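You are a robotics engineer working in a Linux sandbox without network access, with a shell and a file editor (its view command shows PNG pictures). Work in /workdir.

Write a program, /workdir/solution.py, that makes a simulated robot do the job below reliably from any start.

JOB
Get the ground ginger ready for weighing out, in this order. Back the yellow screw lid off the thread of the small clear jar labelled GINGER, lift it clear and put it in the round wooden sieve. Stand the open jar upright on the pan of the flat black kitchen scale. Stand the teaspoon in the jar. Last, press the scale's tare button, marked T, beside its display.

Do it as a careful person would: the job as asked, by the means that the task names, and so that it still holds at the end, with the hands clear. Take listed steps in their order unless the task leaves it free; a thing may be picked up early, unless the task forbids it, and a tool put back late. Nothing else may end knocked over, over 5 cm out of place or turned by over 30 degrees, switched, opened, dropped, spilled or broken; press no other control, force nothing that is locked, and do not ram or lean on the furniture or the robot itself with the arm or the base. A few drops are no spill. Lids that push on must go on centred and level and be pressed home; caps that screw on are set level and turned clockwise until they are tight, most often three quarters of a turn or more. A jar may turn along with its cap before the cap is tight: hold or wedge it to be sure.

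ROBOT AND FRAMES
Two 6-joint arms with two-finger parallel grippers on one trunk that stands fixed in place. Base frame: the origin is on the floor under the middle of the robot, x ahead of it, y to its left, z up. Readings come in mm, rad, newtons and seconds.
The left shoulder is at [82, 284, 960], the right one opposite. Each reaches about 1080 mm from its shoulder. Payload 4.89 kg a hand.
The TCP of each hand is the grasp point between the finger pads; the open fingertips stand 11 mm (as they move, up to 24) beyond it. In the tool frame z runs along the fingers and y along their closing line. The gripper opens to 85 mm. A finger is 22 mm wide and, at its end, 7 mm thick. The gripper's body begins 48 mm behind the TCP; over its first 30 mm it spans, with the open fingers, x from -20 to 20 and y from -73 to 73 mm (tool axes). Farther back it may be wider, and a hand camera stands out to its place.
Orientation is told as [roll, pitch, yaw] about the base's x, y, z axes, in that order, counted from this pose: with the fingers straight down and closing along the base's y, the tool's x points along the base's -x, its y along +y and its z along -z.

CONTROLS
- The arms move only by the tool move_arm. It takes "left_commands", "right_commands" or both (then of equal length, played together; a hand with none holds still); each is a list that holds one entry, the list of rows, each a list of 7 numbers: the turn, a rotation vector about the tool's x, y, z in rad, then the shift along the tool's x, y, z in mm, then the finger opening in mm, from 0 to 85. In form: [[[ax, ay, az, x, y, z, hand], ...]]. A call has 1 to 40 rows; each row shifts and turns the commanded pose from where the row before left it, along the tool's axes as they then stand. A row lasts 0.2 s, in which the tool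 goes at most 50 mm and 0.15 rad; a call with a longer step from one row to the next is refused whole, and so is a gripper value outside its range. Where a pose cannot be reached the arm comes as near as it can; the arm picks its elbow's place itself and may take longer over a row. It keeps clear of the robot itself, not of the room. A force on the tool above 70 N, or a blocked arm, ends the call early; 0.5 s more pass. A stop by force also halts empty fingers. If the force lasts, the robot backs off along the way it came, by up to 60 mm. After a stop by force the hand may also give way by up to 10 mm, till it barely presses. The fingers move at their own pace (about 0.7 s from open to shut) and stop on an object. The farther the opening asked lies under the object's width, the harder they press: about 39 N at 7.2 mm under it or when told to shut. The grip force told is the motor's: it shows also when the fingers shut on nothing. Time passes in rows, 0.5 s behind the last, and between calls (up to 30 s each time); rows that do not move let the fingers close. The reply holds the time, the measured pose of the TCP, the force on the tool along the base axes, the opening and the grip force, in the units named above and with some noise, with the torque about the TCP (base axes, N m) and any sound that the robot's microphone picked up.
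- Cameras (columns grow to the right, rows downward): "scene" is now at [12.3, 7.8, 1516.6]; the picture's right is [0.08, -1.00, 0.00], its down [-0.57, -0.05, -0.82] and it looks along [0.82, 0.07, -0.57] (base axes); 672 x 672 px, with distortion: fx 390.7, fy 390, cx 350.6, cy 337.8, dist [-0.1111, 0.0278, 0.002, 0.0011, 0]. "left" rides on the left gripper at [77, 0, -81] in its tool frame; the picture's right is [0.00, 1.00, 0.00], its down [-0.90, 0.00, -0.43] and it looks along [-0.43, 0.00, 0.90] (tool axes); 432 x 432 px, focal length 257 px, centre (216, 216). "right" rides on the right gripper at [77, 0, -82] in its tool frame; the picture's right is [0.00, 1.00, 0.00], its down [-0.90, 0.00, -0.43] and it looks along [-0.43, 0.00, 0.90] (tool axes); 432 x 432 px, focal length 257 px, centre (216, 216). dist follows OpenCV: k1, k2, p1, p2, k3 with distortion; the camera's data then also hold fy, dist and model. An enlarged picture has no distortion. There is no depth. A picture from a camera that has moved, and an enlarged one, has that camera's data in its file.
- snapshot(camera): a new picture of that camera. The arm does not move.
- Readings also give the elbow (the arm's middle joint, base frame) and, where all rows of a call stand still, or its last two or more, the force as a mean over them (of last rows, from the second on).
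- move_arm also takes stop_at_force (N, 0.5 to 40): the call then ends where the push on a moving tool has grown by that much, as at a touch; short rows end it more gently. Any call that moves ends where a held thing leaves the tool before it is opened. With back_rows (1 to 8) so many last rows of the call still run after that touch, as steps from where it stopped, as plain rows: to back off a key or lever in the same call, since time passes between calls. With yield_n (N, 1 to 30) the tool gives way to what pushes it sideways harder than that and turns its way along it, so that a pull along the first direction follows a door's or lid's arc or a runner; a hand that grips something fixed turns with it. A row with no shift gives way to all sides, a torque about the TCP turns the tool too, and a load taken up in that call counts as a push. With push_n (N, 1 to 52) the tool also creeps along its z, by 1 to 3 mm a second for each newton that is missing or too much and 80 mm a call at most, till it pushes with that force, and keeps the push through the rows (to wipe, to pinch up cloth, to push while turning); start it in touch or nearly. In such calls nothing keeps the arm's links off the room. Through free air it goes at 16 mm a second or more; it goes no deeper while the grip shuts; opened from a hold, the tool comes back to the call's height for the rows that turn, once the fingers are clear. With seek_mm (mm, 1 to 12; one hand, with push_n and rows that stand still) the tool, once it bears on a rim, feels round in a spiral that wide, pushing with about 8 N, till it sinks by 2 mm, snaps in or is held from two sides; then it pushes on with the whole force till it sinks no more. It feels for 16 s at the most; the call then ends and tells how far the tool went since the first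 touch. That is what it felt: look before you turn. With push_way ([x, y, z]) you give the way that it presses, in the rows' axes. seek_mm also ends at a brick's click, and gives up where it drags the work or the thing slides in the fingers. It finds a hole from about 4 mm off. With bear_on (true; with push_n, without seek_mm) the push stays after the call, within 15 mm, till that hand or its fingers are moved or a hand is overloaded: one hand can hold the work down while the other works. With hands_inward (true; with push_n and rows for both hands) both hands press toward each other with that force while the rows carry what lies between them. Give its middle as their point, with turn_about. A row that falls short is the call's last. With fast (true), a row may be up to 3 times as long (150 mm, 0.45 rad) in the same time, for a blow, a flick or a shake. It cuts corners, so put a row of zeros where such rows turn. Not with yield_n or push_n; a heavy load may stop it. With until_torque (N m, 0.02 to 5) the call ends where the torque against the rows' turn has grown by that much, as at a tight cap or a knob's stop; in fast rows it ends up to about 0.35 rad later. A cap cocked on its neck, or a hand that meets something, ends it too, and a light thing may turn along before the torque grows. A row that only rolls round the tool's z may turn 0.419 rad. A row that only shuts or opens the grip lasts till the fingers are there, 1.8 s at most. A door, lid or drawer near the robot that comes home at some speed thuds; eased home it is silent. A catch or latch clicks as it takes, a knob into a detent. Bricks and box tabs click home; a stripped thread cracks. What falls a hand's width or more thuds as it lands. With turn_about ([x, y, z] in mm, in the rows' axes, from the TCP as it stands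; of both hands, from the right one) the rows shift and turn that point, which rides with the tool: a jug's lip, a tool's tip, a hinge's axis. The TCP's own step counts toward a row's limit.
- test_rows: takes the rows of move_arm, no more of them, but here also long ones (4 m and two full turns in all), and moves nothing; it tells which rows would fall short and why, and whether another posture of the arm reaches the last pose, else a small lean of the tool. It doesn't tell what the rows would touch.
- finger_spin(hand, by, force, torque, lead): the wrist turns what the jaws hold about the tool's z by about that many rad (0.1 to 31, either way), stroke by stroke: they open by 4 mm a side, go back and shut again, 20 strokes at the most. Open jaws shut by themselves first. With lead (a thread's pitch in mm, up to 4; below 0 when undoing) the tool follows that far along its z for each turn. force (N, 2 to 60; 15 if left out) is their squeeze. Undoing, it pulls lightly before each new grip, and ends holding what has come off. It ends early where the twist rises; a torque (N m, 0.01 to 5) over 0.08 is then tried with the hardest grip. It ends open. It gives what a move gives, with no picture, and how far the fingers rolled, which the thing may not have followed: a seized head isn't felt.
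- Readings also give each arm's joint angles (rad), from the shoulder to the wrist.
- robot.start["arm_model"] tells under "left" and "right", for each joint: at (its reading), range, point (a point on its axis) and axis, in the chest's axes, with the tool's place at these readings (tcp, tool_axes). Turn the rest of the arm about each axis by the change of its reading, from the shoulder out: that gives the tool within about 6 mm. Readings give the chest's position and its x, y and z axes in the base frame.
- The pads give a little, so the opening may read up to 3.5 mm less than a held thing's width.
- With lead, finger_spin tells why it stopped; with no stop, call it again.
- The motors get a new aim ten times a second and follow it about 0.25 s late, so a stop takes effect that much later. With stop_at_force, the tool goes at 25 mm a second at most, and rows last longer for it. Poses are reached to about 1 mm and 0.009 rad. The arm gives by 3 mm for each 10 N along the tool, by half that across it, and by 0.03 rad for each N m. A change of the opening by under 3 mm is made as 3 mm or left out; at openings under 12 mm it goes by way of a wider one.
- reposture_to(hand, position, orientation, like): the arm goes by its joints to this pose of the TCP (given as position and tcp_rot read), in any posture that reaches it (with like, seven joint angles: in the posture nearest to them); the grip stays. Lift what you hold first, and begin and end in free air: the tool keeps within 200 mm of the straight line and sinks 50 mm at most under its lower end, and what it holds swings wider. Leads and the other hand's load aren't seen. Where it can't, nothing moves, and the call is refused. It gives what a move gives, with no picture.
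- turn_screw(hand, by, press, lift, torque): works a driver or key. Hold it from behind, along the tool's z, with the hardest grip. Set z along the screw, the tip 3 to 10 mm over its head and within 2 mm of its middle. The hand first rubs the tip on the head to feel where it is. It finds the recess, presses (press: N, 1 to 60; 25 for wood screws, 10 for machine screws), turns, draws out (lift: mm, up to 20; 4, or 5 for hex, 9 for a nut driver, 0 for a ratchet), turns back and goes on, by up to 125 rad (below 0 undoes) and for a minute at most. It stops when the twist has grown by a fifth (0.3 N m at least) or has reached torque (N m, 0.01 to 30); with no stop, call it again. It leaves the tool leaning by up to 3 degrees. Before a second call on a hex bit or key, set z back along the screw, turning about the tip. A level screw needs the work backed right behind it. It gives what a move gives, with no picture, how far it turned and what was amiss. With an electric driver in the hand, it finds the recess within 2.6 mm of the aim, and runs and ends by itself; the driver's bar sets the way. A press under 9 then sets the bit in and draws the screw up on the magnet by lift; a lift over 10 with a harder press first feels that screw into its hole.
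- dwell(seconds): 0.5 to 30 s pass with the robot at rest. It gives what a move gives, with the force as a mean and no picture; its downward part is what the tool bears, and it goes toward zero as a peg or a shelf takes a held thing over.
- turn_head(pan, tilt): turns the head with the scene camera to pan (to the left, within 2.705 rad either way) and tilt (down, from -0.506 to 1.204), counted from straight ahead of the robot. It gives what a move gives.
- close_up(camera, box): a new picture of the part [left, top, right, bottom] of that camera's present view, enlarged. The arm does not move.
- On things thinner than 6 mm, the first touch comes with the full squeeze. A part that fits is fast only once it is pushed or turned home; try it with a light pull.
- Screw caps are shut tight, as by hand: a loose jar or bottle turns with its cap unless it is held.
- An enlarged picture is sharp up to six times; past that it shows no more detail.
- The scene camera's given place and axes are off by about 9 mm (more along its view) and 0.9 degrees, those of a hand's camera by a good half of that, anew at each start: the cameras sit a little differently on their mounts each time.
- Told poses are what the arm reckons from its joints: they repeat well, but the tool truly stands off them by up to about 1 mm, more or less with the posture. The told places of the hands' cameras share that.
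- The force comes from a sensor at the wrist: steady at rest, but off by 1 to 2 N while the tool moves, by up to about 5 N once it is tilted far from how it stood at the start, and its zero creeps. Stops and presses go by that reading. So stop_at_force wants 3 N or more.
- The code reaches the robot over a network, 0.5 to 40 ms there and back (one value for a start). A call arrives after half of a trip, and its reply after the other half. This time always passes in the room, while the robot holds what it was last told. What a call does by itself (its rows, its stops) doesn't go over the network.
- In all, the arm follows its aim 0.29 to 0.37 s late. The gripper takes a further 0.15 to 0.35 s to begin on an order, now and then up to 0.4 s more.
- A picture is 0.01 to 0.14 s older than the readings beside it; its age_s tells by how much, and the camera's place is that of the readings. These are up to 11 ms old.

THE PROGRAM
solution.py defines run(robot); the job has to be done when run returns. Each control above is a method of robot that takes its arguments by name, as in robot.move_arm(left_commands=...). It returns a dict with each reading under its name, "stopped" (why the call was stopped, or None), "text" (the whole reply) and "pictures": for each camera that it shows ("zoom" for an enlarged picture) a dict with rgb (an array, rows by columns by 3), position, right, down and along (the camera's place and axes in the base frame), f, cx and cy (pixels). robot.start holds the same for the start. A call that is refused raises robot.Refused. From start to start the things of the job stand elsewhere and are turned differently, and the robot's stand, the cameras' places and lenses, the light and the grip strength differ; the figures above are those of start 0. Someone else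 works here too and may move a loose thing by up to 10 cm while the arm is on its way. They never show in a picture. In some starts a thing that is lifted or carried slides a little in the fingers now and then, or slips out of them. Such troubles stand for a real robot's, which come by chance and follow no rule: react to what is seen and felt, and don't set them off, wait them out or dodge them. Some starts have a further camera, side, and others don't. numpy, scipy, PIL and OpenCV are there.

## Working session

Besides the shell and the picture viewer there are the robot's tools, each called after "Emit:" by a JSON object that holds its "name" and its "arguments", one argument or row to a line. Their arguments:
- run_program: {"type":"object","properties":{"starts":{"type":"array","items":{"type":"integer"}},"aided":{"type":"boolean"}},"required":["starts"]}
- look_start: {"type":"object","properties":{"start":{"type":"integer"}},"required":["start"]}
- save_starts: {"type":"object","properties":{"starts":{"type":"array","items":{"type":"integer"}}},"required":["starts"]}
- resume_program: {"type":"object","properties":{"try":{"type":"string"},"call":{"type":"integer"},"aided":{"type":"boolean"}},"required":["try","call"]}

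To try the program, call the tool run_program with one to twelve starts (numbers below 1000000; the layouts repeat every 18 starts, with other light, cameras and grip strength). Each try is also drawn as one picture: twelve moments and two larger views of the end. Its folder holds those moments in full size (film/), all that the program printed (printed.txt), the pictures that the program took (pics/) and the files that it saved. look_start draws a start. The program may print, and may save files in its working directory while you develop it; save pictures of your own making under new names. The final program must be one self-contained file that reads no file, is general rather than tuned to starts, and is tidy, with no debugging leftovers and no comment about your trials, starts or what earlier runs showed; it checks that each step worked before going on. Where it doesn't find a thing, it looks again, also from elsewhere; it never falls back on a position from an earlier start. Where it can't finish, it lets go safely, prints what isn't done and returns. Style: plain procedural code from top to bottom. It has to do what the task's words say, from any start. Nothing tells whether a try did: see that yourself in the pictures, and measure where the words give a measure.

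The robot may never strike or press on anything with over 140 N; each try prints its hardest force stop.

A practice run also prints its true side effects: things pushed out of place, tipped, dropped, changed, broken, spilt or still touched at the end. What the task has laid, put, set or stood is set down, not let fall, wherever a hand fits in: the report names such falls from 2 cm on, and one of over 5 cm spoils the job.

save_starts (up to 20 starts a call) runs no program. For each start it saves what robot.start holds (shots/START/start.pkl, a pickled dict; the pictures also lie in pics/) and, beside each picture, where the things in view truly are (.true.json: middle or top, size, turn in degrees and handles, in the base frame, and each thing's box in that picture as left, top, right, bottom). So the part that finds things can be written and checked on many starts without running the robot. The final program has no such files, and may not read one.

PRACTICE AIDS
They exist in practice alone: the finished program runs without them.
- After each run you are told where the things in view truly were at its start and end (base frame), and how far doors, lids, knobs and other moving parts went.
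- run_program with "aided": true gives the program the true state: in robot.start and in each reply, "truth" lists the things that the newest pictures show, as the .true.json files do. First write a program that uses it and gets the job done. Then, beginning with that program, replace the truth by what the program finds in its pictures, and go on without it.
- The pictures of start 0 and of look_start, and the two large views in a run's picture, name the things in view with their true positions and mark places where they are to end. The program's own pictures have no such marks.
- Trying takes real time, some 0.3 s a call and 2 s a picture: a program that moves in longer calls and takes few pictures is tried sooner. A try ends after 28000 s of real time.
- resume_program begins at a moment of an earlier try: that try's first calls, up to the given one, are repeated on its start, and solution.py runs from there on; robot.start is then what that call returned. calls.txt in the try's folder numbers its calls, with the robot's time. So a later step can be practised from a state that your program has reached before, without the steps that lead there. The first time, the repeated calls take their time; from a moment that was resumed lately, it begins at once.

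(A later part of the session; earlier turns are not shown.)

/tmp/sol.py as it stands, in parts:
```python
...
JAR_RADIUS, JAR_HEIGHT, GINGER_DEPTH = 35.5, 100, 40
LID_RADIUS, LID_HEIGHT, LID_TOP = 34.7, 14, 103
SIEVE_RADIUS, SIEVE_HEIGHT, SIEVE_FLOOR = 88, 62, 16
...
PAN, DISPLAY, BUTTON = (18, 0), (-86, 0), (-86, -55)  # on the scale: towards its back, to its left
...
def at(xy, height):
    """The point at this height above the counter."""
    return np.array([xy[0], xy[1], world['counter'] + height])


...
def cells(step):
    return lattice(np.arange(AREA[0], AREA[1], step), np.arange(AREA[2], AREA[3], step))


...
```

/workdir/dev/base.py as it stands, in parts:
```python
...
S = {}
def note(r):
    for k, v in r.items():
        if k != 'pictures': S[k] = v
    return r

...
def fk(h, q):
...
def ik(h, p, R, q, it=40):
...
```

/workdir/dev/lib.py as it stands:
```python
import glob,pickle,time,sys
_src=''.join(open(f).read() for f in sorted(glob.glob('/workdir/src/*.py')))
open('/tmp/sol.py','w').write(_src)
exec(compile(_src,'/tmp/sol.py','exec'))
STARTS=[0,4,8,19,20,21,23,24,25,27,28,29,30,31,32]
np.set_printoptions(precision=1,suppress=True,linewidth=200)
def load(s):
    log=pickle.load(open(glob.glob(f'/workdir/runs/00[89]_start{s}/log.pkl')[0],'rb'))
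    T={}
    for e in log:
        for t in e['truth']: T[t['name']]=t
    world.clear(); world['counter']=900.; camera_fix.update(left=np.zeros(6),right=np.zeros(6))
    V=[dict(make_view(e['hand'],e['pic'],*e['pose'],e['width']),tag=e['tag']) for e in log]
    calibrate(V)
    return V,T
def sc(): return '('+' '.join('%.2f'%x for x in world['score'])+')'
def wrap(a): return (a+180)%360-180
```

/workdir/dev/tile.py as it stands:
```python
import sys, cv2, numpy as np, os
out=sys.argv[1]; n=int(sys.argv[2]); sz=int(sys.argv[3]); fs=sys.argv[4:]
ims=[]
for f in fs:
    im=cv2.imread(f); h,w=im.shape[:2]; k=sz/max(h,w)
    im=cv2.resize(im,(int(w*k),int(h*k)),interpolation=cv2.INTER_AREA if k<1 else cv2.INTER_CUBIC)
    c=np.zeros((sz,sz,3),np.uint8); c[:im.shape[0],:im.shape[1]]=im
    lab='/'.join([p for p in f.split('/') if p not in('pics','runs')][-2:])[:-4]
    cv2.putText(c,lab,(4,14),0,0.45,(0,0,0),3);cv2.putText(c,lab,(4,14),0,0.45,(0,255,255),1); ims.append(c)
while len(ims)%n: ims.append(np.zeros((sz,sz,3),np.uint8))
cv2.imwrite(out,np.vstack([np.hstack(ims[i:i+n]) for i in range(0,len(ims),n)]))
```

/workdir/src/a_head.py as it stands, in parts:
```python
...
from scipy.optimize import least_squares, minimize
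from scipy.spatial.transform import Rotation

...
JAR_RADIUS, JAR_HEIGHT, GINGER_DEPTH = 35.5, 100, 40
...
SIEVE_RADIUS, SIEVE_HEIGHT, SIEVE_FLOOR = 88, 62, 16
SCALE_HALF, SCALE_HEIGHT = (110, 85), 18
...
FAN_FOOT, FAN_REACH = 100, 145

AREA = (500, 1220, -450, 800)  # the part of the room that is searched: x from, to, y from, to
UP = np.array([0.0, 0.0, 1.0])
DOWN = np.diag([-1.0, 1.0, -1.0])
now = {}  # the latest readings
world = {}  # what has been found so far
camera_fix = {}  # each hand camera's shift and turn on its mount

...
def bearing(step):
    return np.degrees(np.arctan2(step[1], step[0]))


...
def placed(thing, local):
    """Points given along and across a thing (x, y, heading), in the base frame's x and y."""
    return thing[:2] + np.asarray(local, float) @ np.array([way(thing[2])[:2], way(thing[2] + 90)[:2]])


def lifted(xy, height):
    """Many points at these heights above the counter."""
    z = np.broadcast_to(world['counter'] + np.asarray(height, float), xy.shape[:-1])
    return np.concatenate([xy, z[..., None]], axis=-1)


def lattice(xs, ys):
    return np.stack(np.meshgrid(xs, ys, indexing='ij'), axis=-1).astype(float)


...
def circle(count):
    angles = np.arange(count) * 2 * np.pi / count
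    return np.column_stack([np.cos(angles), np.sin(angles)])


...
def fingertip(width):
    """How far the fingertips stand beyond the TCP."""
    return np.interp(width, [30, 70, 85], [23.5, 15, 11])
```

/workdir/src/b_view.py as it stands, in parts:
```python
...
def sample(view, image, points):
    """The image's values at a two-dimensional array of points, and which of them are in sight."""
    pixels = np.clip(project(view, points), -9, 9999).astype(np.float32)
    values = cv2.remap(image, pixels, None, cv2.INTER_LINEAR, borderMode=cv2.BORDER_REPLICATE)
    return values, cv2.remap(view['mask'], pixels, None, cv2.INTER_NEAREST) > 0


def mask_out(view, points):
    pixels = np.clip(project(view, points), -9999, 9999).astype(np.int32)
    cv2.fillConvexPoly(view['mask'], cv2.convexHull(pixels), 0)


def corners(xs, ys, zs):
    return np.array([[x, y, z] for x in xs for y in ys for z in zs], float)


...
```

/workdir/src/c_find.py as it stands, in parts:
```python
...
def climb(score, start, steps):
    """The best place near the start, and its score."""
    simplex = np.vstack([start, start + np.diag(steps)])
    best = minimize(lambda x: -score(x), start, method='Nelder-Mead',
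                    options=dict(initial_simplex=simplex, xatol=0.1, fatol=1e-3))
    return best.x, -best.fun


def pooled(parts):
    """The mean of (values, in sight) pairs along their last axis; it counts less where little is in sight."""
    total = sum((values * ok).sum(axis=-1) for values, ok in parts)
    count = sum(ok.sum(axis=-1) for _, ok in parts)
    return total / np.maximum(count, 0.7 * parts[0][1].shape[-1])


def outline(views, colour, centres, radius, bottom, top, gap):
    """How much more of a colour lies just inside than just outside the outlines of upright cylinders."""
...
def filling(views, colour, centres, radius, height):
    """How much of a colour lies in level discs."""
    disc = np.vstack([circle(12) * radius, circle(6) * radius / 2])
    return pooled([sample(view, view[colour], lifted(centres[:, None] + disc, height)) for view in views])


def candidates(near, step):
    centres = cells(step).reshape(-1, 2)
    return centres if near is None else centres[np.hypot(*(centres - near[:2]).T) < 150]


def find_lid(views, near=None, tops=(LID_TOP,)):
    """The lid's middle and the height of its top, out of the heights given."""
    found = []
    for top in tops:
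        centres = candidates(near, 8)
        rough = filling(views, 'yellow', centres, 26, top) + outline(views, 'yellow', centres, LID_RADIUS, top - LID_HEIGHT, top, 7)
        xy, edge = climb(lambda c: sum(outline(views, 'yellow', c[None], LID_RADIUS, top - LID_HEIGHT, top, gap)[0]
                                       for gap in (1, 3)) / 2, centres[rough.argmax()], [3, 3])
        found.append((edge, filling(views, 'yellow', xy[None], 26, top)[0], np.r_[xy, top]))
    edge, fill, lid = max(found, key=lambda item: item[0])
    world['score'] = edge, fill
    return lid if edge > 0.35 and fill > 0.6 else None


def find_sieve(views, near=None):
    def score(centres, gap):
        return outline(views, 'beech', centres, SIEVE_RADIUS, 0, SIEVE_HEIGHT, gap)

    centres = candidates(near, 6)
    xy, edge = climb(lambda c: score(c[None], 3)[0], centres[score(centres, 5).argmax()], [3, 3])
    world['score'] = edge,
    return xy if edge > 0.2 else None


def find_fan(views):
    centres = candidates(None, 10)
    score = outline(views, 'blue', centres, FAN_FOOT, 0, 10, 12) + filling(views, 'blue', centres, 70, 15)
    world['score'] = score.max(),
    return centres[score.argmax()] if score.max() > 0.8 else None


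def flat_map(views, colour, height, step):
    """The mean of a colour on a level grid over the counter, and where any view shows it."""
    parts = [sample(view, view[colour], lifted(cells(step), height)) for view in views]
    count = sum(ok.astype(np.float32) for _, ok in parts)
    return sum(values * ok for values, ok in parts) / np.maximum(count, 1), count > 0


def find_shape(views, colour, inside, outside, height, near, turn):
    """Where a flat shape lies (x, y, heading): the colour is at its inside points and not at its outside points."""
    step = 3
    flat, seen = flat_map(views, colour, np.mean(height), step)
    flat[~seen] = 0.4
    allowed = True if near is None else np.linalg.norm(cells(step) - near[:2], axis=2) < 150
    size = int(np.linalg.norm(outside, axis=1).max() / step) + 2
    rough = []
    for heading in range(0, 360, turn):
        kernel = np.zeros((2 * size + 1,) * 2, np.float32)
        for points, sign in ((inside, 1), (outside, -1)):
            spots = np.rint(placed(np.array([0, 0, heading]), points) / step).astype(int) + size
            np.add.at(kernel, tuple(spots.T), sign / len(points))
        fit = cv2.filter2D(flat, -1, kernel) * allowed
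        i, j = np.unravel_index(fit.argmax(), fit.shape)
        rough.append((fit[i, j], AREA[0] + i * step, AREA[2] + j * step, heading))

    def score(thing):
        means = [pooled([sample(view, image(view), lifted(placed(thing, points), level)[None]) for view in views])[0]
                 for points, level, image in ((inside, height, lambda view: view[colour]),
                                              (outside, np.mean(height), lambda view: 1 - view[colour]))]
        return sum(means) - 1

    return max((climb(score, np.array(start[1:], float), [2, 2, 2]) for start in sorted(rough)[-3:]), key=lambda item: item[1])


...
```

```bash
cd /workdir; python - <<'E'
import pickle,numpy as np
np.set_printoptions(precision=2,suppress=True,linewidth=200)
s=pickle.load(open('shots/0/start.pkl','rb'))
print([k for k in s])
for h in ('left','right'):
    m=s['arm_model'][h]
    for k,v in m.items(): print(h,k,np.array(v).tolist())
    print(s[h+'_elbow'])
for i in range(18):
    s=pickle.load(open(f'shots/{i}/start.pkl','rb'))
    print(i,np.array(s['left_position']),np.array(s['right_position']),np.array(s['left_tcp_rot']),np.array(s['right_tcp_rot']),s['chest position'],list(s['pictures']))
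E
```

```text
['stopped', 'text', 't', 'left_position', 'left_tcp_rot', 'left_force', 'left_wrist_torque', 'left_width', 'left_grip_force', 'left_joint angles', 'left_elbow', 'right_position', 'right_tcp_rot', 'right_force', 'right_wrist_torque', 'right_width', 'right_grip_force', 'right_joint angles', 'right_elbow', 'chest position', 'chest axes', 'head pan, tilt', 'pictures', 'arm_model']
left at [-0.15848, -0.07051, 0.0, 1.43501, 1.36467, 1.5708, -0.15865]
left range [[-2.96706, 2.96706], [-1.65806, 1.95477], [0.0, 0.0], [0.03491, 2.86234], [-1.15192, 4.76475], [-2.96706, 2.96706], [-3.05433, 3.05433]]
left point [[60.0, 420.0, 0.0], [81.8, 283.7, 0.0], [81.8, 283.7, 0.0], [31.5, 408.4, 423.9], [410.4, 468.9, 504.3], [430.4, 343.5, 504.3], [529.2, 359.3, 404.3]]
left axis [[0.0, 0.0, -1.0], [-0.1579, 0.9875, 0.0], [0.0, 0.0, 0.0], [-0.1579, 0.9875, 0.0], [0.1579, -0.9875, 0.0], [0.9875, 0.1579, 0.0003], [-0.0003, 0.0, 1.0]]
left slides [False, False, False, False, False, False, False]
left tcp [529.3, 359.3, 262.3]
left tool_axes [[-1.0, 0.0, -0.0003], [0.0, 1.0, 0.0], [0.0003, 0.0, -1.0]]
[32.1, 407.9, 1384.0]
right at [0.40195, -0.16982, 0.0, 1.29887, 1.12975, 1.56765, 0.40317]
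right range [[-2.96706, 2.96706], [-1.65806, 1.95477], [0.0, 0.0], [0.03491, 2.86234], [-1.15192, 4.76475], [-2.96706, 2.96706], [-3.05433, 3.05433]]
right point [[60.0, -420.0, 0.0], [6.0, -293.0, 0.0], [6.0, -293.0, 0.0], [-8.9, -441.7, 418.9], [317.3, -303.0, 586.5], [267.6, -186.2, 586.5], [359.5, -146.7, 486.6]]
right axis [[0.0, 0.0, 1.0], [-0.3912, 0.9203, 0.0], [0.0, 0.0, 0.0], [-0.3912, 0.9203, 0.0], [0.3912, -0.9203, 0.0], [-0.9203, -0.3912, -0.0007], [-0.0006, 0.0031, -1.0]]
right slides [False, False, False, False, False, False, False]
right tcp [359.5, -146.3, 344.5]
right tool_axes [[-1.0, 0.0012, 0.0006], [0.0012, 1.0, 0.0031], [-0.0006, 0.0031, -1.0]]
[-9.3, -441.8, 1379.1]
0 [ 529.3  359.3 1222.2] [ 359.5 -146.1 1304.5] [0. 0. 0.] [ 0.  0. -0.] [-0.0, 0.1, 960.0] ['scene', 'right', 'left']
1 [ 347.7  172.2 1292.5] [ 378.7  -84.  1287.9] [0. 0. 0.] [0. 0. 0.] [0.0, 0.0, 960.1] ['scene', 'right', 'left']
2 [ 348.9  170.3 1317.5] [ 370.7 -115.4 1285.9] [0. 0. 0.] [0. 0. 0.] [0.0, -0.0, 959.9] ['scene', 'right', 'left']
3 [ 320.1  219.4 1312.2] [ 365.1 -131.5 1298.5] [0. 0. 0.] [0. 0. 0.] [0.0, -0.0, 959.9] ['scene', 'right', 'left']
4 [ 381.3  281.2 1306.4] [ 381.2  -73.5 1252. ] [-0. -0.  0.] [0. 0. 0.] [-0.2, 0.1, 960.2] ['scene', 'right', 'left', 'side']
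5 [ 351.9  165.  1288.6] [ 370.  -117.  1270.3] [0. 0. 0.] [0. 0. 0.] [-0.3, -0.1, 959.8] ['scene', 'right', 'left', 'side']
6 [ 357.7  149.5 1300.4] [ 446.1 -159.8 1245.6] [0. 0. 0.] [0. 0. 0.] [-0.0, -0.1, 959.8] ['scene', 'right', 'left']
7 [ 377.2  287.4 1317.3] [ 380.1  -81.5 1246.5] [ 0.  0. -0.] [ 0.   -0.    0.01] [0.2, 0.0, 960.1] ['scene', 'right', 'left']
8 [ 402.   252.8 1283.6] [ 378.1  -86.2 1267.6] [0. 0. 0.] [0. 0. 0.] [-0.0, 0.1, 959.9] ['scene', 'right', 'left']
9 [ 419.6  220.7 1274.8] [ 370.  -116.2 1257.9] [0. 0. 0.] [ 0. -0.  0.] [-0.1, -0.1, 960.0] ['scene', 'right', 'left']
10 [ 433.1  191.2 1267.1] [ 367.6 -123.8 1313.6] [-0.  0.  0.] [0. 0. 0.] [0.1, -0.0, 960.0] ['scene', 'right', 'left', 'side']
11 [ 332.5  198.5 1313.9] [ 504.6 -243.4 1232.6] [-0.  0.  0.] [0. 0. 0.] [-0.1, 0.1, 960.0] ['scene', 'right', 'left', 'side']
12 [ 341.7  184.2 1314.5] [ 356.6 -153.2 1281.9] [0. 0. 0.] [0. 0. 0.] [0.2, 0.0, 960.1] ['scene', 'right', 'left']
13 [ 417.1  225.9 1272.9] [ 374.2 -103.4 1286.2] [0. 0. 0.] [0. 0. 0.] [0.1, 0.2, 960.1] ['scene', 'right', 'left']
14 [ 494.7  264.  1231.7] [ 368.7 -118.3 1256.5] [0. 0. 0.] [-0.  0.  0.] [-0.0, 0.1, 959.9] ['scene', 'right', 'left']
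15 [ 440.8  347.  1254.1] [ 387.3  -26.5 1262.4] [0. 0. 0.] [0. 0. 0.] [0.1, 0.1, 959.9] ['scene', 'right', 'left', 'side']
16 [ 411.7  235.9 1287.4] [ 376.6  -93.5 1284.3] [0. 0. 0.] [0. 0. 0.] [0.1, 0.1, 960.0] ['scene', 'right', 'left']
17 [ 342.1  183.1 1317.4] [ 377.6  -89.1 1224.2] [0.   0.   0.01] [0. 0. 0.] [-0.0, -0.1, 960.0] ['scene', 'right', 'left', 'side']
```

```bash
cd /workdir; ls runs/00[4-7]_start13/pics/*.png | tr '\n' ' '; python dev/tile.py dev/t.png 5 380 $(ls runs/00[5-7]_start13/pics/*.png | grep -v scene | grep -v 000_ | head -20)
```

```text
runs/004_start13/pics/000_left.png runs/004_start13/pics/000_right.png runs/004_start13/pics/000_scene.png runs/004_start13/pics/005_right.png runs/004_start13/pics/009_right.png runs/004_start13/pics/012_left.png runs/004_start13/pics/015_left.png runs/004_start13/pics/016_right.png runs/004_start13/pics/017_scene.png runs/004_start13/pics/025_right.png runs/004_start13/pics/030_right.png runs/004_start13/pics/035_right.png runs/004_start13/pics/040_right.png runs/004_start13/pics/045_right.png runs/004_start13/pics/050_right.png runs/004_start13/pics/055_right.png runs/004_start13/pics/060_right.png runs/004_start13/pics/065_right.png runs/005_start13/pics/047_right.png runs/005_start13/pics/051_right.png runs/005_start13/pics/052_left.png runs/005_start13/pics/056_left.png runs/005_start13/pics/060_left.png runs/005_start13/pics/062_left.png runs/005_start13/pics/064_left.png runs/005_start13/pics/069_right.png runs/005_start13/pics/074_right.png runs/005_start13/pics/078_left.png runs/005_start13/pics/079_zoom.png runs/005_start13/pics/081_left.png runs/005_start13/pics/084_left.png runs/005_start13/pics/085_zoom.png runs/006_start13/pics/081_zoom.png runs/006_start13/pics/083_left.png runs/006_start13/pics/087_left.png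 runs/006_start13/pics/089_left.png runs/006_start13/pics/091_left.png runs/006_start13/pics/096_left.png runs/006_start13/pics/098_left.png runs/006_start13/pics/102_left.png runs/006_start13/pics/104_left.png runs/006_start13/pics/105_right.png runs/006_start13/pics/107_left.png runs/006_start13/pics/110_left.png runs/006_start13/pics/112_left.png runs/006_start13/pics/114_left.png runs/006_start13/pics/116_left.png runs/006_start13/pics/117_right.png runs/006_start13/pics/119_left.png runs/006_start13/pics/122_left.png runs/006_start13/pics/124_left.png runs/006_start13/pics/128_right.png runs/006_start13/pics/131_right.png runs/006_start13/pics/133_right.png runs/007_start13/pics/082_zoom.png runs/007_start13/pics/084_left.png runs/007_start13/pics/088_left.png runs/007_start13/pics/090_left.png runs/007_start13/pics/092_left.png runs/007_start13/pics/094_left.png runs/007_start13/pics/096_left.png runs/007_start13/pics/101_left.png runs/007_start13/pics/103_left.png runs/007_start13/pics/107_left.png runs/007_start13/pics/109_left.png runs/007_start13/pics/110_right.png runs/007_start13/pics/113_left.png runs/007_start13/pics/115_left.png runs/007_start13/pics/117_left.png runs/007_start13/pics/119_left.png runs/007_start13/pics/121_left.png runs/007_start13/pics/122_right.png runs/007_start13/pics/125_left.png runs/007_start13/pics/127_left.png runs/007_start13/pics/129_left.png runs/007_start13/pics/130_right.png 
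```

View /workdir/dev/t.png

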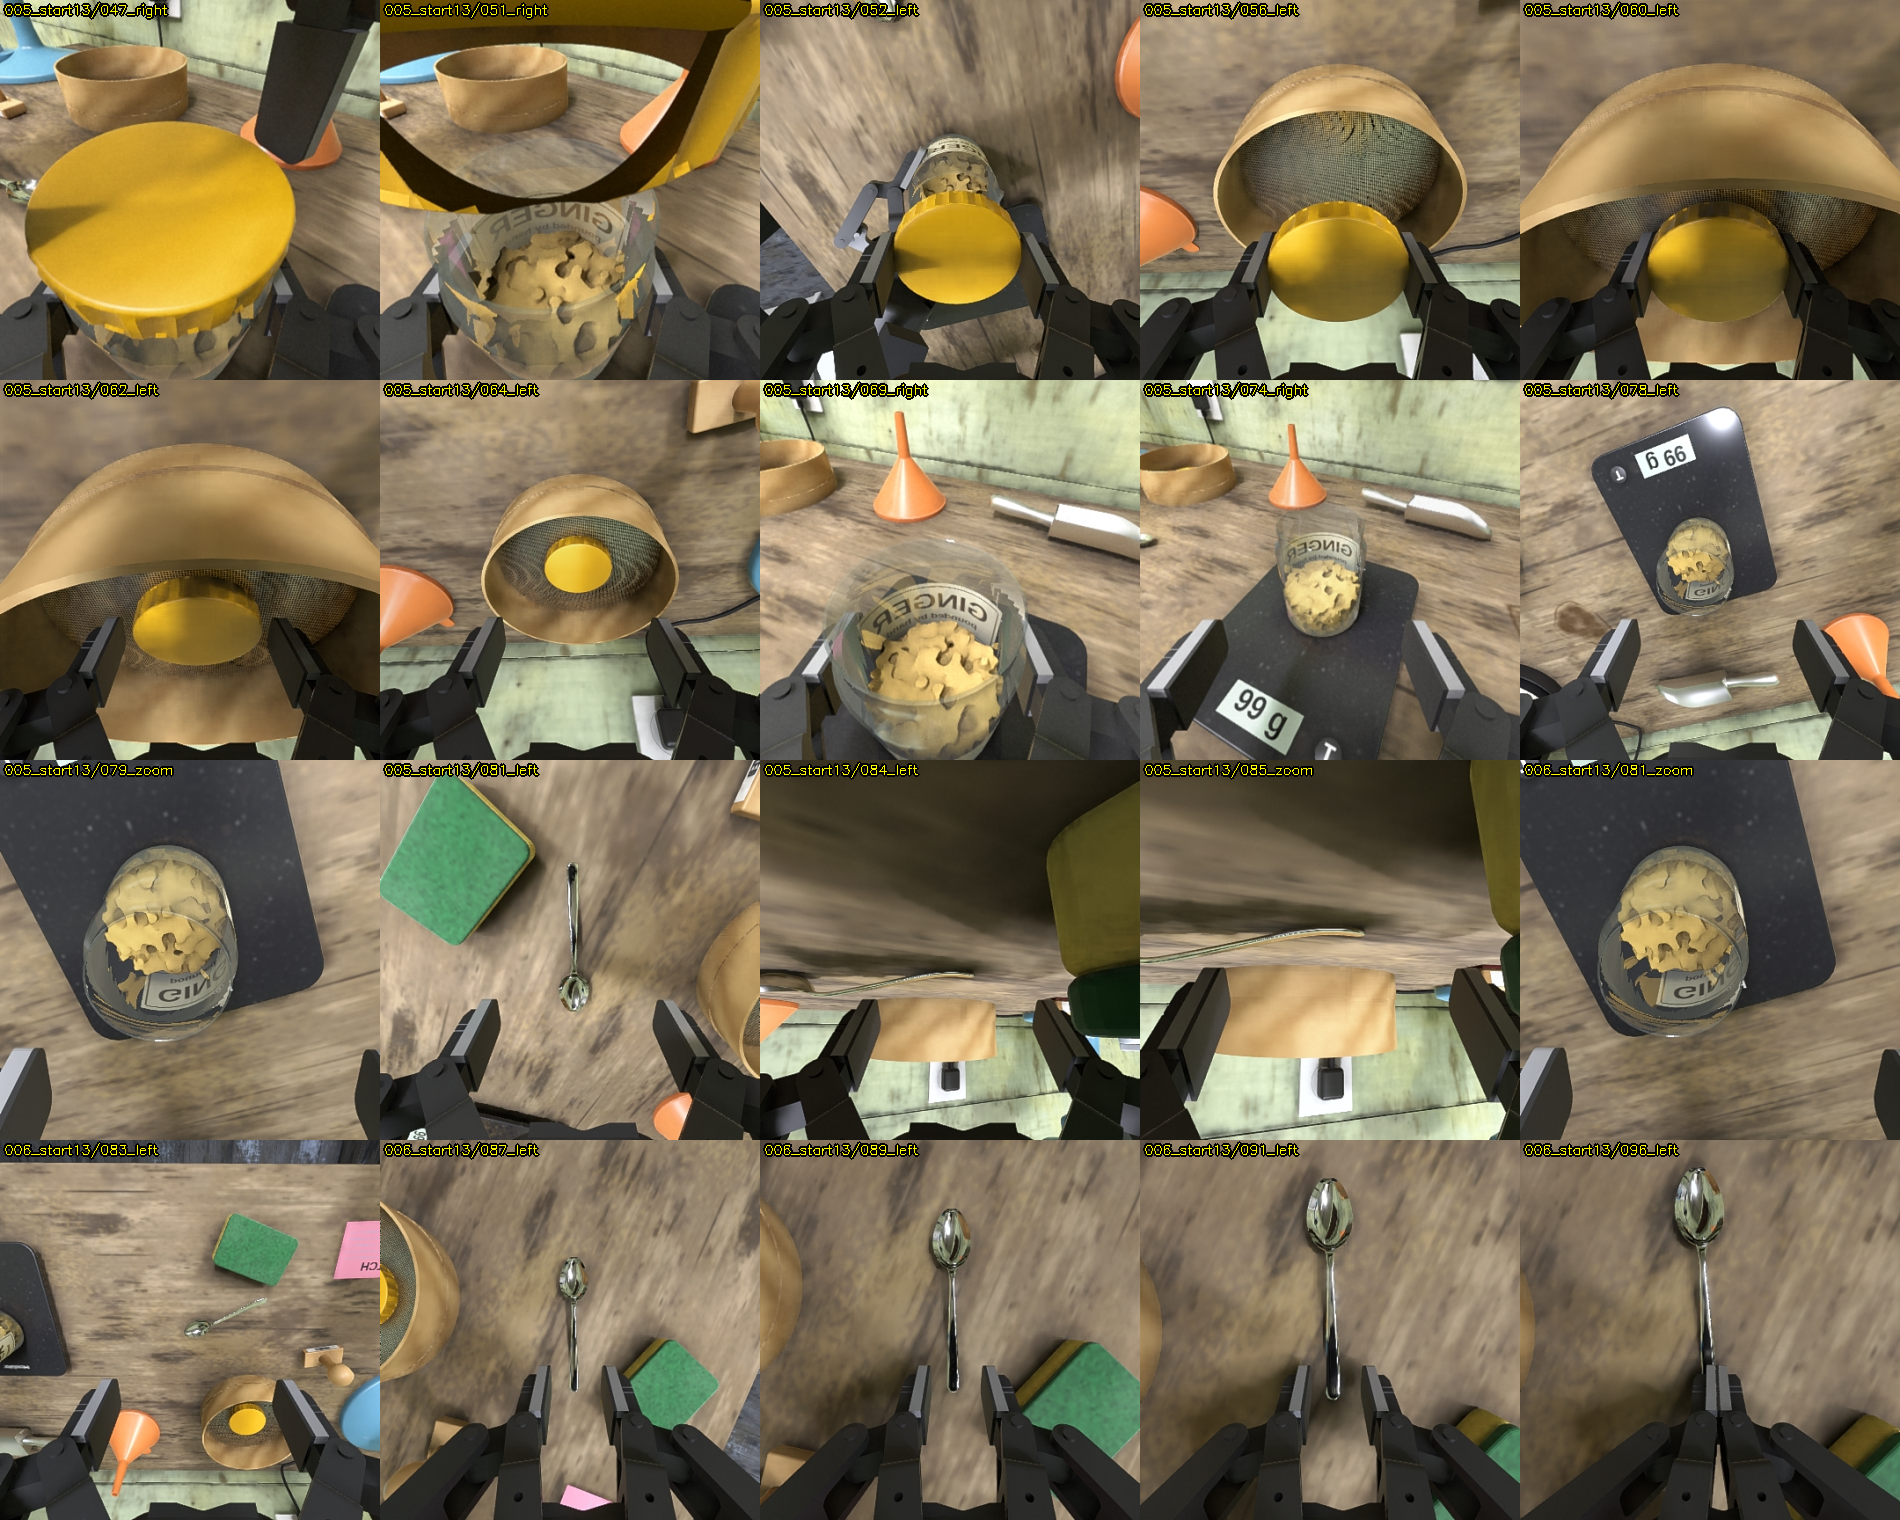

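```bash
cd /workdir; cat > src/e_plan.py <<'E'
# ---------------------------------------------------------------- planning

def tool(heading, pitch, roll=0):
    """The tool's axes: fingers down, tipped forward along the heading, then rolled (180 puts the camera on top)."""
    tipped = Rotation.from_euler('ZY', [heading, -pitch], degrees=True).as_matrix()
    return tipped @ DOWN @ Rotation.from_euler('z', roll, degrees=True).as_matrix()


def pose(hand):
    axes = Rotation.from_euler('xyz', now[hand + '_tcp_rot']).as_matrix() @ DOWN
    return np.array(now[hand + '_position'], float), axes


def backed(goal, distance):
    return goal[0] - goal[1][:, 2] * distance, goal[1]


def raised(goal, height):
    return goal[0] + UP * height, goal[1]


def outward(hand, xy):
    """The heading from the arm's shoulder to a place."""
    return bearing(np.asarray(xy[:2]) - SHOULDER[hand][:2])


def hand_balls(width):
    """Balls (x, y, z, radius, in the tool frame) that cover the hand: first the fingers, then camera and body."""
    tip, half = fingertip(width), width / 2
    finger = np.array([[-5, half + 4, tip - 6, 6], [5, half + 4, tip - 6, 6], [0, half + 6, tip - 22, 11],
                       [0, half + 11, tip - 42, 15], [0, 40 + 0.42 * half, -52, 20], [0, 40 + 0.35 * half, -80, 22]])
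    body = [[0, -22, -74, 24], [0, 22, -74, 24], [74, 0, -107, 22], [90, 0, -107, 22], [50, 0, -115, 18],
            [-44, 0, -100, 17], [-44, 0, -118, 17], *([0, 0, z, 40] for z in (-135, -170, -205, -240, -270))]
    return np.vstack([finger, finger * [1, -1, 1, 1], body])


def arm_shape(hand, positions, frames):
    """For each pose: whether the arm reaches it with ease, its last joint's angle, and balls that cover its links.

    The left arm works with its first wrist joint behind the tool, the right arm with that joint ahead of it or above.
    """
    side = 1 if hand == 'left' else -1
    along = frames[:, :, 2]
    wrist = positions - WRIST_TO_TCP * along
    span = wrist - SHOULDER[hand]
    turn = np.arctan2(span[:, 1], span[:, 0]) + side * np.arcsin(np.minimum(WRIST_ASIDE / np.hypot(*span[:, :2].T), 1))
    across = np.column_stack([-np.sin(turn), np.cos(turn), 0 * turn])
    link = side * np.cross(along, across)
    bend = np.linalg.norm(link, axis=1)
    link /= np.maximum(bend, 1e-6)[:, None]
    roll = np.degrees(np.arctan2(np.sum(link * frames[:, :, 1], axis=1), -np.sum(link * frames[:, :, 0], axis=1)))
    knuckle = wrist - WRIST_LINK * link
    forearm_end = knuckle + side * WRIST_ASIDE * across
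    span = forearm_end - SHOULDER[hand]
    length = np.linalg.norm(span, axis=1, keepdims=True)
    ahead = (length ** 2 + UPPER_ARM ** 2 - FOREARM ** 2) / (2 * length)
    aloft = np.sqrt(np.maximum(UPPER_ARM ** 2 - ahead ** 2, 0))
    elbow = SHOULDER[hand] + (ahead * span + aloft * np.cross(span, across)) / length
    easy = (length[:, 0] < UPPER_ARM + FOREARM - 8) & (length[:, 0] > 300) & (bend > 0.4) & (np.abs(roll) < 171)
    balls = [forearm_end + share * (elbow - forearm_end) for share in np.linspace(0, 1, 9)]
    balls += [knuckle + side * aside * across for aside in (0, 45, 90, 160)] + [(knuckle + wrist) / 2, knuckle - 25 * link]
    return easy, roll, np.stack(balls, axis=1)


def body_balls(hand, positions, frames, width, load):
    """Whether all the poses are reached, and the middles and radii of balls on the load, hand and arm in each."""
    easy, _, links = arm_shape(hand, positions, frames)
    balls = hand_balls(width) if load is None else np.vstack([load, hand_balls(width)])
    middles = positions[:, None] + np.einsum('nij,kj->nki', frames, balls[:, :3])
    return easy.all(), np.concatenate([middles, links], axis=1), np.r_[balls[:, 3], np.full(links.shape[1], 44)]


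def line(hand, start, goal, step, turn):
    """Poses along a straight move; the tool rolls the long way round where the short way would cross its joint's stop."""
    change = start[1].T @ goal[1]
    normal = np.cross(UP, change[:, 2])
    swing = normal / max(np.linalg.norm(normal), 1e-9) * np.arctan2(np.linalg.norm(normal), change[2, 2])
    rest = Rotation.from_rotvec(-swing).as_matrix() @ change
    short = np.arctan2(rest[1, 0], rest[0, 0])
    for twist in (short, short - np.copysign(2 * np.pi, short)):
        count = max(np.linalg.norm(goal[0] - start[0]) / step, np.hypot(np.linalg.norm(swing), twist) / turn, 1)
        shares = np.linspace(0, 1, int(np.ceil(count)) + 1)[:, None]
        positions = start[0] + shares * (goal[0] - start[0])
        frames = start[1] @ (Rotation.from_rotvec(shares * swing) * Rotation.from_rotvec(shares * twist * UP)).as_matrix()
        if np.abs(np.diff(arm_shape(hand, positions, frames)[1])).max() < 180:
            break
    return positions, frames


def column(xy, top):
    return np.vstack([lifted(xy, height) for height in np.linspace(0, top, int(top / 8) + 2)])


def obstacles(*skip):
    """A search tree of points on all that stands on the counter, but for the things named."""
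    shapes = dict(
        lid=lambda lid: column(lid[:2] + np.vstack([circle(24) * JAR_RADIUS, circle(8) * 18]), lid[2]),
        jar=lambda jar: column(jar[:2] + circle(24) * JAR_RADIUS, jar[2] + JAR_HEIGHT),
        sieve=lambda sieve: column(sieve + np.vstack([circle(60) * SIEVE_RADIUS, circle(60) * (SIEVE_RADIUS - 4)]), SIEVE_HEIGHT),
        scale=lambda scale: column(placed(scale, lattice(np.linspace(-1, 1, 23), np.linspace(-1, 1, 18)).reshape(-1, 2) * SCALE_HALF), SCALE_HEIGHT),
        spoon=lambda spoon: column(placed(spoon, np.vstack(spoon_outline()[:2])), 12),
        fan=lambda fan: column(fan + circle(60) * FAN_REACH, 450), clutter=lambda points: points)
    return cKDTree(np.vstack([shape(world[name]) for name, shape in shapes.items() if name in world and name not in skip]))


def clearance(hand, poses, room, width=None, load=None, other=None):
    """The least gap to the room and to the other arm along straight moves through these poses."""
    lines = [line(hand, start, goal, 12, 0.15) for start, goal in zip(poses, poses[1:])]
    positions, frames = (np.concatenate(part) for part in zip(*lines))
    load = loads.get(hand) if load is None else load
    reached, middles, radii = body_balls(hand, positions, frames, width or now[hand + '_width'], load)
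    if not reached:
        return -np.inf
    body = FINGER_BALLS + (0 if load is None else len(load))
    gaps = [room.query(middles, distance_upper_bound=80)[0] - radii, middles[:, body:, 2] - radii[body:] - world['counter']]
    partner = 'right' if hand == 'left' else 'left'
    position, axes = other or pose(partner)
    _, theirs, their_radii = body_balls(partner, position[None], axes[None], 85, None)
    start = 0 if other is None and partner not in loads else FINGER_BALLS
    gaps.append(np.linalg.norm(middles[:, :, None] - theirs[0, start:], axis=3) - radii[:, None] - their_radii[start:])
    return min(gap.min() for gap in gaps)


def choose(options, gap, wanted=12, least=0):
    """The first option with the gap wanted, else the roomiest one, else None."""
    best, widest = None, least
    for option in options:
        width = gap(option)
        if width >= wanted:
            return option
        if width > widest + (0 if best is None else 1):
            best, widest = option, width
    return best


E
python - <<'E'
f='/workdir/src/a_head.py'; s=open(f).read()
s=s.replace("from scipy.spatial.transform","from scipy.spatial import cKDTree\nfrom scipy.spatial.transform")
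s=s.replace("AREA = (","""# The arms.
SHOULDER = dict(left=np.array([60.0, 420.0, 960.0]), right=np.array([60.0, -420.0, 960.0]))
UPPER_ARM, FOREARM, WRIST_ASIDE, WRIST_LINK, WRIST_TO_TCP = 425, 392, 134, 100, 242
FINGER_BALLS = 12

AREA = (""")
s=s.replace("camera_fix = {}","loads = {}  # for a hand that holds something, balls that cover it (tool frame)\ncamera_fix = {}")
open(f,'w').write(s)
E
cat > dev/t4.py <<'E'
from lib import *
import base
s=pickle.load(open('/workdir/shots/0/start.pkl','rb')); base.note(s); base.S['model']=s['arm_model']
rng=np.random.default_rng(0)
lim=np.array(s['arm_model']['left']['range'])
for h in('left','right'):
    E=[];Q=[]
    for i in range(400):
        p=np.array([rng.uniform(500,1030),rng.uniform(-150,400) if h=='left' else rng.uniform(-300,250),rng.uniform(930,1230)])
        R=tool(outward(h,p)+rng.uniform(-180,180),rng.uniform(-30,30)) if h=='left' and i%2 else tool(outward(h,p)+rng.uniform(-45,45),rng.uniform(25,75),rng.uniform(0,360))
        ok,roll,b=arm_shape(h,p[None],R[None])
        if not ok[0]: continue
        base.S['model'][h]['range']=[[-9,9]]*7
        az=np.radians(outward(h,p))
        q=base.ik(h,p,R,[-az,.3,0,1.3,1.,1.57,np.radians(roll[0])] if h=='left' else [az,.3,0,1.3,-.5,-1.57,-np.radians(roll[0])],80)
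        if q is None: E.append([999,999,0,0]); continue
        _,_,pts,_=base.fk(h,q)
        E.append([np.linalg.norm(pts[3]-b[0,0]),np.linalg.norm(pts[2]-b[0,8]),abs(abs(np.degrees(q[6]))-abs(roll[0])),0]);Q.append(q)
    E=np.array(E);Q=np.degrees(Q); print(h,len(E),np.percentile(E,[50,90,100],axis=0)); print(Q.min(0),Q.max(0)); print(np.degrees(lim).T)
E
python dev/t4.py
```

```text
left 288 [[  7.    6.9   0.    0. ]
 [  7.1   6.9 159.5   0. ]
 [  7.2   7.  191.5   0. ]]
[ -31.   -13.3    0.    18.1   51.1   27.5 -275.5] [ 44.   70.3   0.  132.2 221.1 132.9 275.8]
[[-170.  -95.    0.    2.  -66. -170. -175.]
 [ 170.  112.    0.  164.  273.  170.  175.]]
right 205 [[  7.1   7.1   0.    0. ]
 [  7.3   7.1 152.7   0. ]
 [  7.6   7.4 208.2   0. ]]
[ -24.1   -3.8    0.    16.9  -91.7 -132.9 -284.1] [ 54.2  61.3   0.  121.8  18.7 -29.9 266.2]
[[-170.  -95.    0.    2.  -66. -170. -175.]
 [ 170.  112.    0.  164.  273.  170.  175.]]
```

```bash
cd /workdir; python - <<'E'
f='src/e_plan.py'; s=open(f).read()
s=s.replace("""    easy = (length[:, 0] < UPPER_ARM + FOREARM - 8) & (length[:, 0] > 300) & (bend > 0.4) & (np.abs(roll) < 171)
""","""    folded = np.sum(link * (elbow - forearm_end), axis=1) > 0.88 * FOREARM
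    easy = (300 < length[:, 0]) & (length[:, 0] < UPPER_ARM + FOREARM - 10) & (bend > 0.4) & (np.abs(roll) < 171) & ~folded
""")
open(f,'w').write(s)

f='src/c_find.py'; s=open(f).read()
a=s.index('def find_lid'); b=s.index('def find_sieve')
s=s[:a]+'''def find_round(views, near, colour, radius, height, tops, gaps):
    """The best fit of an upright cylinder of a colour, out of the heights given for its top."""
    centres = candidates(near, 8)
    found = []
    for top in tops:
        def edge(centres, gap):
            return outline(views, colour, centres, radius, top - height, top, gap)

        start = centres[(filling(views, colour, centres, 0.75 * radius, top) + edge(centres, 7)).argmax()]
        xy, fit = climb(lambda xy: np.mean([edge(xy[None], gap) for gap in gaps]), start, [3, 3])
        found.append((fit, filling(views, colour, xy[None], 0.75 * radius, top)[0], np.r_[xy, top]))
    return max(found, key=lambda item: item[0])


def find_lid(views, near=None):
    """The lid's middle and the height of its top: on the jar or, once it is off, lying somewhere."""
    tops = [LID_TOP] + ([LID_HEIGHT, LID_HEIGHT + SIEVE_FLOOR] if 'jar' in world else [])
    fit, fill, lid = find_round(views, near, 'yellow', LID_RADIUS, LID_HEIGHT, tops, (1, 3))
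    world['score'] = fit, fill
    return lid if fit > 0.38 and fill > 0.7 else None


def find_jar(views, near=None):
    """The open jar's middle, by the ginger in it, and the height of what it stands on."""
    fit, fill, jar = find_round(views, near, 'ginger', JAR_RADIUS - 3, GINGER_DEPTH - 3, [GINGER_DEPTH + SCALE_HEIGHT / 2], (3, 6))
    base = SCALE_HEIGHT if np.all(np.abs(on_scale(jar)) < SCALE_HALF) else 0
    fit, fill, jar = find_round(views, jar, 'ginger', JAR_RADIUS - 3, GINGER_DEPTH - 3, [GINGER_DEPTH + base], (3, 6))
    world['score'] = fit, fill
    return np.r_[jar[:2], base] if fit > 0.3 and fill > 0.5 else None


'''+s[b:]
a=s.index('def find_shape')
s=s[:a]+'''def find_shape(views, colour, inside, heights, outside, near):
    """The best places (x, y, heading) for a flat shape: its colour is at its inside points and not at its outside points."""
    step = 3
    flat, seen = flat_map(views, colour, np.mean(heights), step)
    flat[~seen] = 0.4
    allowed = True if near is None else np.linalg.norm(cells(step) - near[:2], axis=2) < 150
    size = int(np.linalg.norm(outside, axis=1).max() / step) + 2
    rough = []
    for heading in range(0, 360, 4):
        kernel = np.zeros((2 * size + 1,) * 2, np.float32)
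        for points, sign in ((inside, 1), (outside, -1)):
            spots = np.rint(placed(np.array([0, 0, heading]), points) / step).astype(int) + size
            np.add.at(kernel, tuple(spots.T), sign / len(points))
        fit = cv2.filter2D(flat, -1, kernel) * allowed
        i, j = np.unravel_index(fit.argmax(), fit.shape)
        rough.append((fit[i, j], AREA[0] + i * step, AREA[2] + j * step, heading))

    def score(thing):
        return share(views, colour, thing, inside, heights) + share(views, colour, thing, outside, np.mean(heights), False) - 1

    return [climb(score, np.array(start[1:], float), [2, 2, 2]) for start in sorted(rough)[-6:]]


def share(views, colour, thing, points, heights, present=True):
    """How much of a colour is present at (or absent from) points on a thing."""
    parts = [sample(view, view[colour], lifted(placed(thing, points), heights)[None]) for view in views]
    return pooled([(values if present else 1 - values, ok) for values, ok in parts])[0]


def rectangle(half_x, half_y):
    """Points along a rectangle's sides, short of its corners."""
    along = np.linspace(-0.8, 0.8, 20)
    return np.vstack([lattice(along * half_x, [-half_y, half_y]).reshape(-1, 2),
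                      lattice([-half_x, half_x], along * half_y).reshape(-1, 2)])


def find_scale(views, near=None):
    """The scale's middle and the heading from its display to its back."""
    inside, outside = (np.vstack([rectangle(*np.add(SCALE_HALF, side * gap)) for gap in (1, 3, 6, 10)]) for side in (-1, 1))
    scale, fit = max(find_shape(views, 'black', inside, SCALE_HEIGHT - 6, outside, near), key=lambda item: item[1])
    turned = scale + [0, 0, 180]
    front, back = (filling(views, 'light', placed(option, DISPLAY)[None], 11, SCALE_HEIGHT)[0] for option in (scale, turned))
    world['score'] = fit, abs(front - back)
    if fit < 0.45 or abs(front - back) < 0.2:
        return None
    return scale if front > back else turned


def on_scale(xy):
    """A place counted from the scale's middle, towards its back and to its left."""
    return placed(np.array([0, 0, -world['scale'][2]]), xy[:2] - world['scale'][:2])


def spoon_outline():
    """Points on the spoon's handle, in its bowl, left and right of its handle, and round its ends."""
    along = np.arange(-66, 22, 3)
    handle, left, right = (lattice(along, across).reshape(-1, 2) for across in ([-2, 2], [9], [-9]))
    bowl = np.vstack([circle(24) * [17, 10], circle(12) * [8, 5]]) + [49, 0]
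    ends = np.vstack([circle(36)[-15:] * [26, 20] + [49, 0], circle(36)[:16] * [26, 20] + [49, 0],
                      lattice([-75, -78], [-3, 0, 3]).reshape(-1, 2)])
    return handle, bowl, left, right, ends


def find_spoon(views, near=None):
    """The spoon's middle and the heading from its handle to its bowl."""
    handle, bowl, left, right, ends = spoon_outline()
    rise = np.interp(handle[:, 0], [-70, 0, 28], [3, 12, 8])
    found = []
    for spoon, fit in find_shape(views, 'steel', np.vstack([handle, bowl]), np.r_[rise, np.full(len(bowl), 7)],
                                 np.vstack([left, right, ends]), near):
        beside = min(share(views, 'steel', spoon, side, 7, False) for side in (left, right))
        weakest = min(share(views, 'steel', spoon, handle, rise) + beside,
                      share(views, 'steel', spoon, bowl, 7) + share(views, 'steel', spoon, ends, 7, False)) - 1
        found.append((fit, weakest, spoon))
    fit, weakest, spoon = max(found, key=lambda item: item[0] + item[1])
    world['score'] = fit, weakest
    return spoon if fit > 0.5 and weakest > 0.35 else None


FINDERS = dict(lid=find_lid, jar=find_jar, sieve=find_sieve, scale=find_scale, spoon=find_spoon)


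def map_clutter(views):
    """Note where the counter is bare, and the space that the other things on it may take up."""
    step = 8
    xy = cells(step)
    solid = []
    for height in range(0, 130, step):
        parts = [sample(view, view['clutter'], lifted(xy, height)) for view in views]
        through = sum(ok & (values < 0.3) for values, ok in parts)
        solid.append(through < np.maximum(1, sum(ok for _, ok in parts) // 2 - 1))
    bare = ~solid[0]
    front = np.argmax(bare.mean(axis=1) > 0.3)
    other = np.ones_like(bare)
    other[:front + 2] = False
    known = obstacles().query(lifted(xy, 0), distance_upper_bound=40)[0] < 22
    known |= np.linalg.norm(xy - world['sieve'], axis=2) < SIEVE_RADIUS
    solid = np.logical_and.accumulate(solid) & ndimage.binary_opening(solid[0] & other & ~known, np.ones((2, 2)))
    world['clutter'] = np.vstack([lifted(xy[layer], level * step) for level, layer in enumerate(solid)])
    world['bare'] = xy[ndimage.binary_erosion((bare | known) & other, iterations=5)]


def display_width(view):
    """How wide the writing on the scale's display is."""
    points = placed(world['scale'], DISPLAY + lattice(np.arange(-8, 8, 0.5), np.arange(-25, 25, 0.5)))
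    light, ok = sample(view, view['light'], lifted(points, SCALE_HEIGHT))
    ink = np.flatnonzero((light < np.percentile(light, 80) - 0.35).mean(axis=0) > 0.15)
    return (ink[-1] - ink[0]) / 2 if ok.all() and len(ink) else None


'''
open(f,'w').write(s)
E
cat > dev/t5.py <<'E'
from lib import *
ims=[]
for s in STARTS:
    V,T=load(s)
    for n in ('lid','sieve','scale'): world[n]=FINDERS[n](V)
    for v in V: mask_out(v,column(world['lid'][:2]+circle(16)*38,105)); v['mask0']=v['mask']
    world['spoon']=find_spoon(V); o=sc(); world['fan']=find_fan(V)
    t=time.time(); map_clutter(V)
    print(s,None if world['spoon'] is None else world['spoon'][:2]-T['teaspoon']['centre'][:2],o,len(world['clutter']),'%.1f'%(time.time()-t),[display_width(v) for v in V])
    H=np.zeros((90,157,3),np.uint8)
    def ij(p): return tuple(np.clip(((p[:,:2]-[500,-450])/8).round().astype(int),0,[89,156]).T)
    H[ij(world['bare'])]=(0,70,0)
    c=world['clutter']; H[ij(c)]=np.c_[c[:,2]*0+60,(c[:,2]-895)*1.8,(c[:,2]-895)*1.8]
    k=obstacles('clutter').data; H[ij(k)]=(0,0,255)
    ims.append(cv2.resize(H[::-1,::-1],None,fx=3,fy=3,interpolation=0))
ims.append(ims[0]*0)
cv2.imwrite('dev/t.png',np.vstack([np.hstack(ims[i:i+4]) for i in range(0,16,4)]))
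E
python dev/t5.py | sed 's/np.float64//g'
```

```text
0 [ 1.4 -1.9] (0.73 0.66) 35363 0.1 [None, (29.0), None, (29.0), None, None, None]
4 [ 0.6 -0.7] (0.85 0.80) 45915 0.1 [None, (28.5), (28.0), (28.5), (29.5), None, None]
8 [0.2 1.5] (0.76 0.65) 46040 0.1 [None, (29.5), None, (29.5), (1.0), None, None]
19 [1.  0.8] (0.76 0.65) 44965 0.1 [None, (29.0), (28.5), (28.5), (3.0), None, None]
20 [0.4 0.3] (0.77 0.69) 45720 0.1 [None, (29.5), None, (29.5), None, None, None]
21 [-0.6  0.1] (0.82 0.76) 52638 0.1 [None, (29.5), None, (29.5), (27.0), None, None]
23 [ 0.3 -1.4] (0.80 0.72) 52165 0.1 [None, (28.5), None, None, None, None, None]
24 [ 0.4 -2. ] (0.63 0.52) 47516 0.1 [None, (28.5), None, (28.5), None, None, None]
25 [1.5 0.2] (0.69 0.57) 27072 0.1 [None, (2.5), (27.5), (20.5), (26.0), None, None]
27 [0.9 0.5] (0.72 0.55) 48747 0.1 [None, (27.0), None, (28.0), (28.5), None, None]
28 [0.6 0.6] (0.74 0.66) 50878 0.1 [None, (29.5), None, None, (25.5), None, None]
29 [2.2 0.7] (0.73 0.64) 35292 0.1 [None, (29.0), None, (29.0), (3.0), None, None]
30 [ 0.4 -0.1] (0.70 0.61) 29962 0.1 [None, (28.5), None, (28.5), None, (29.0), None]
31 [0.5 1.3] (0.84 0.77) 45322 0.1 [None, (29.0), (28.0), (28.5), (28.5), None, None]
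32 [-0.9  0.1] (0.70 0.59) 53110 0.1 [None, (29.5), None, None, None, None, None]
```

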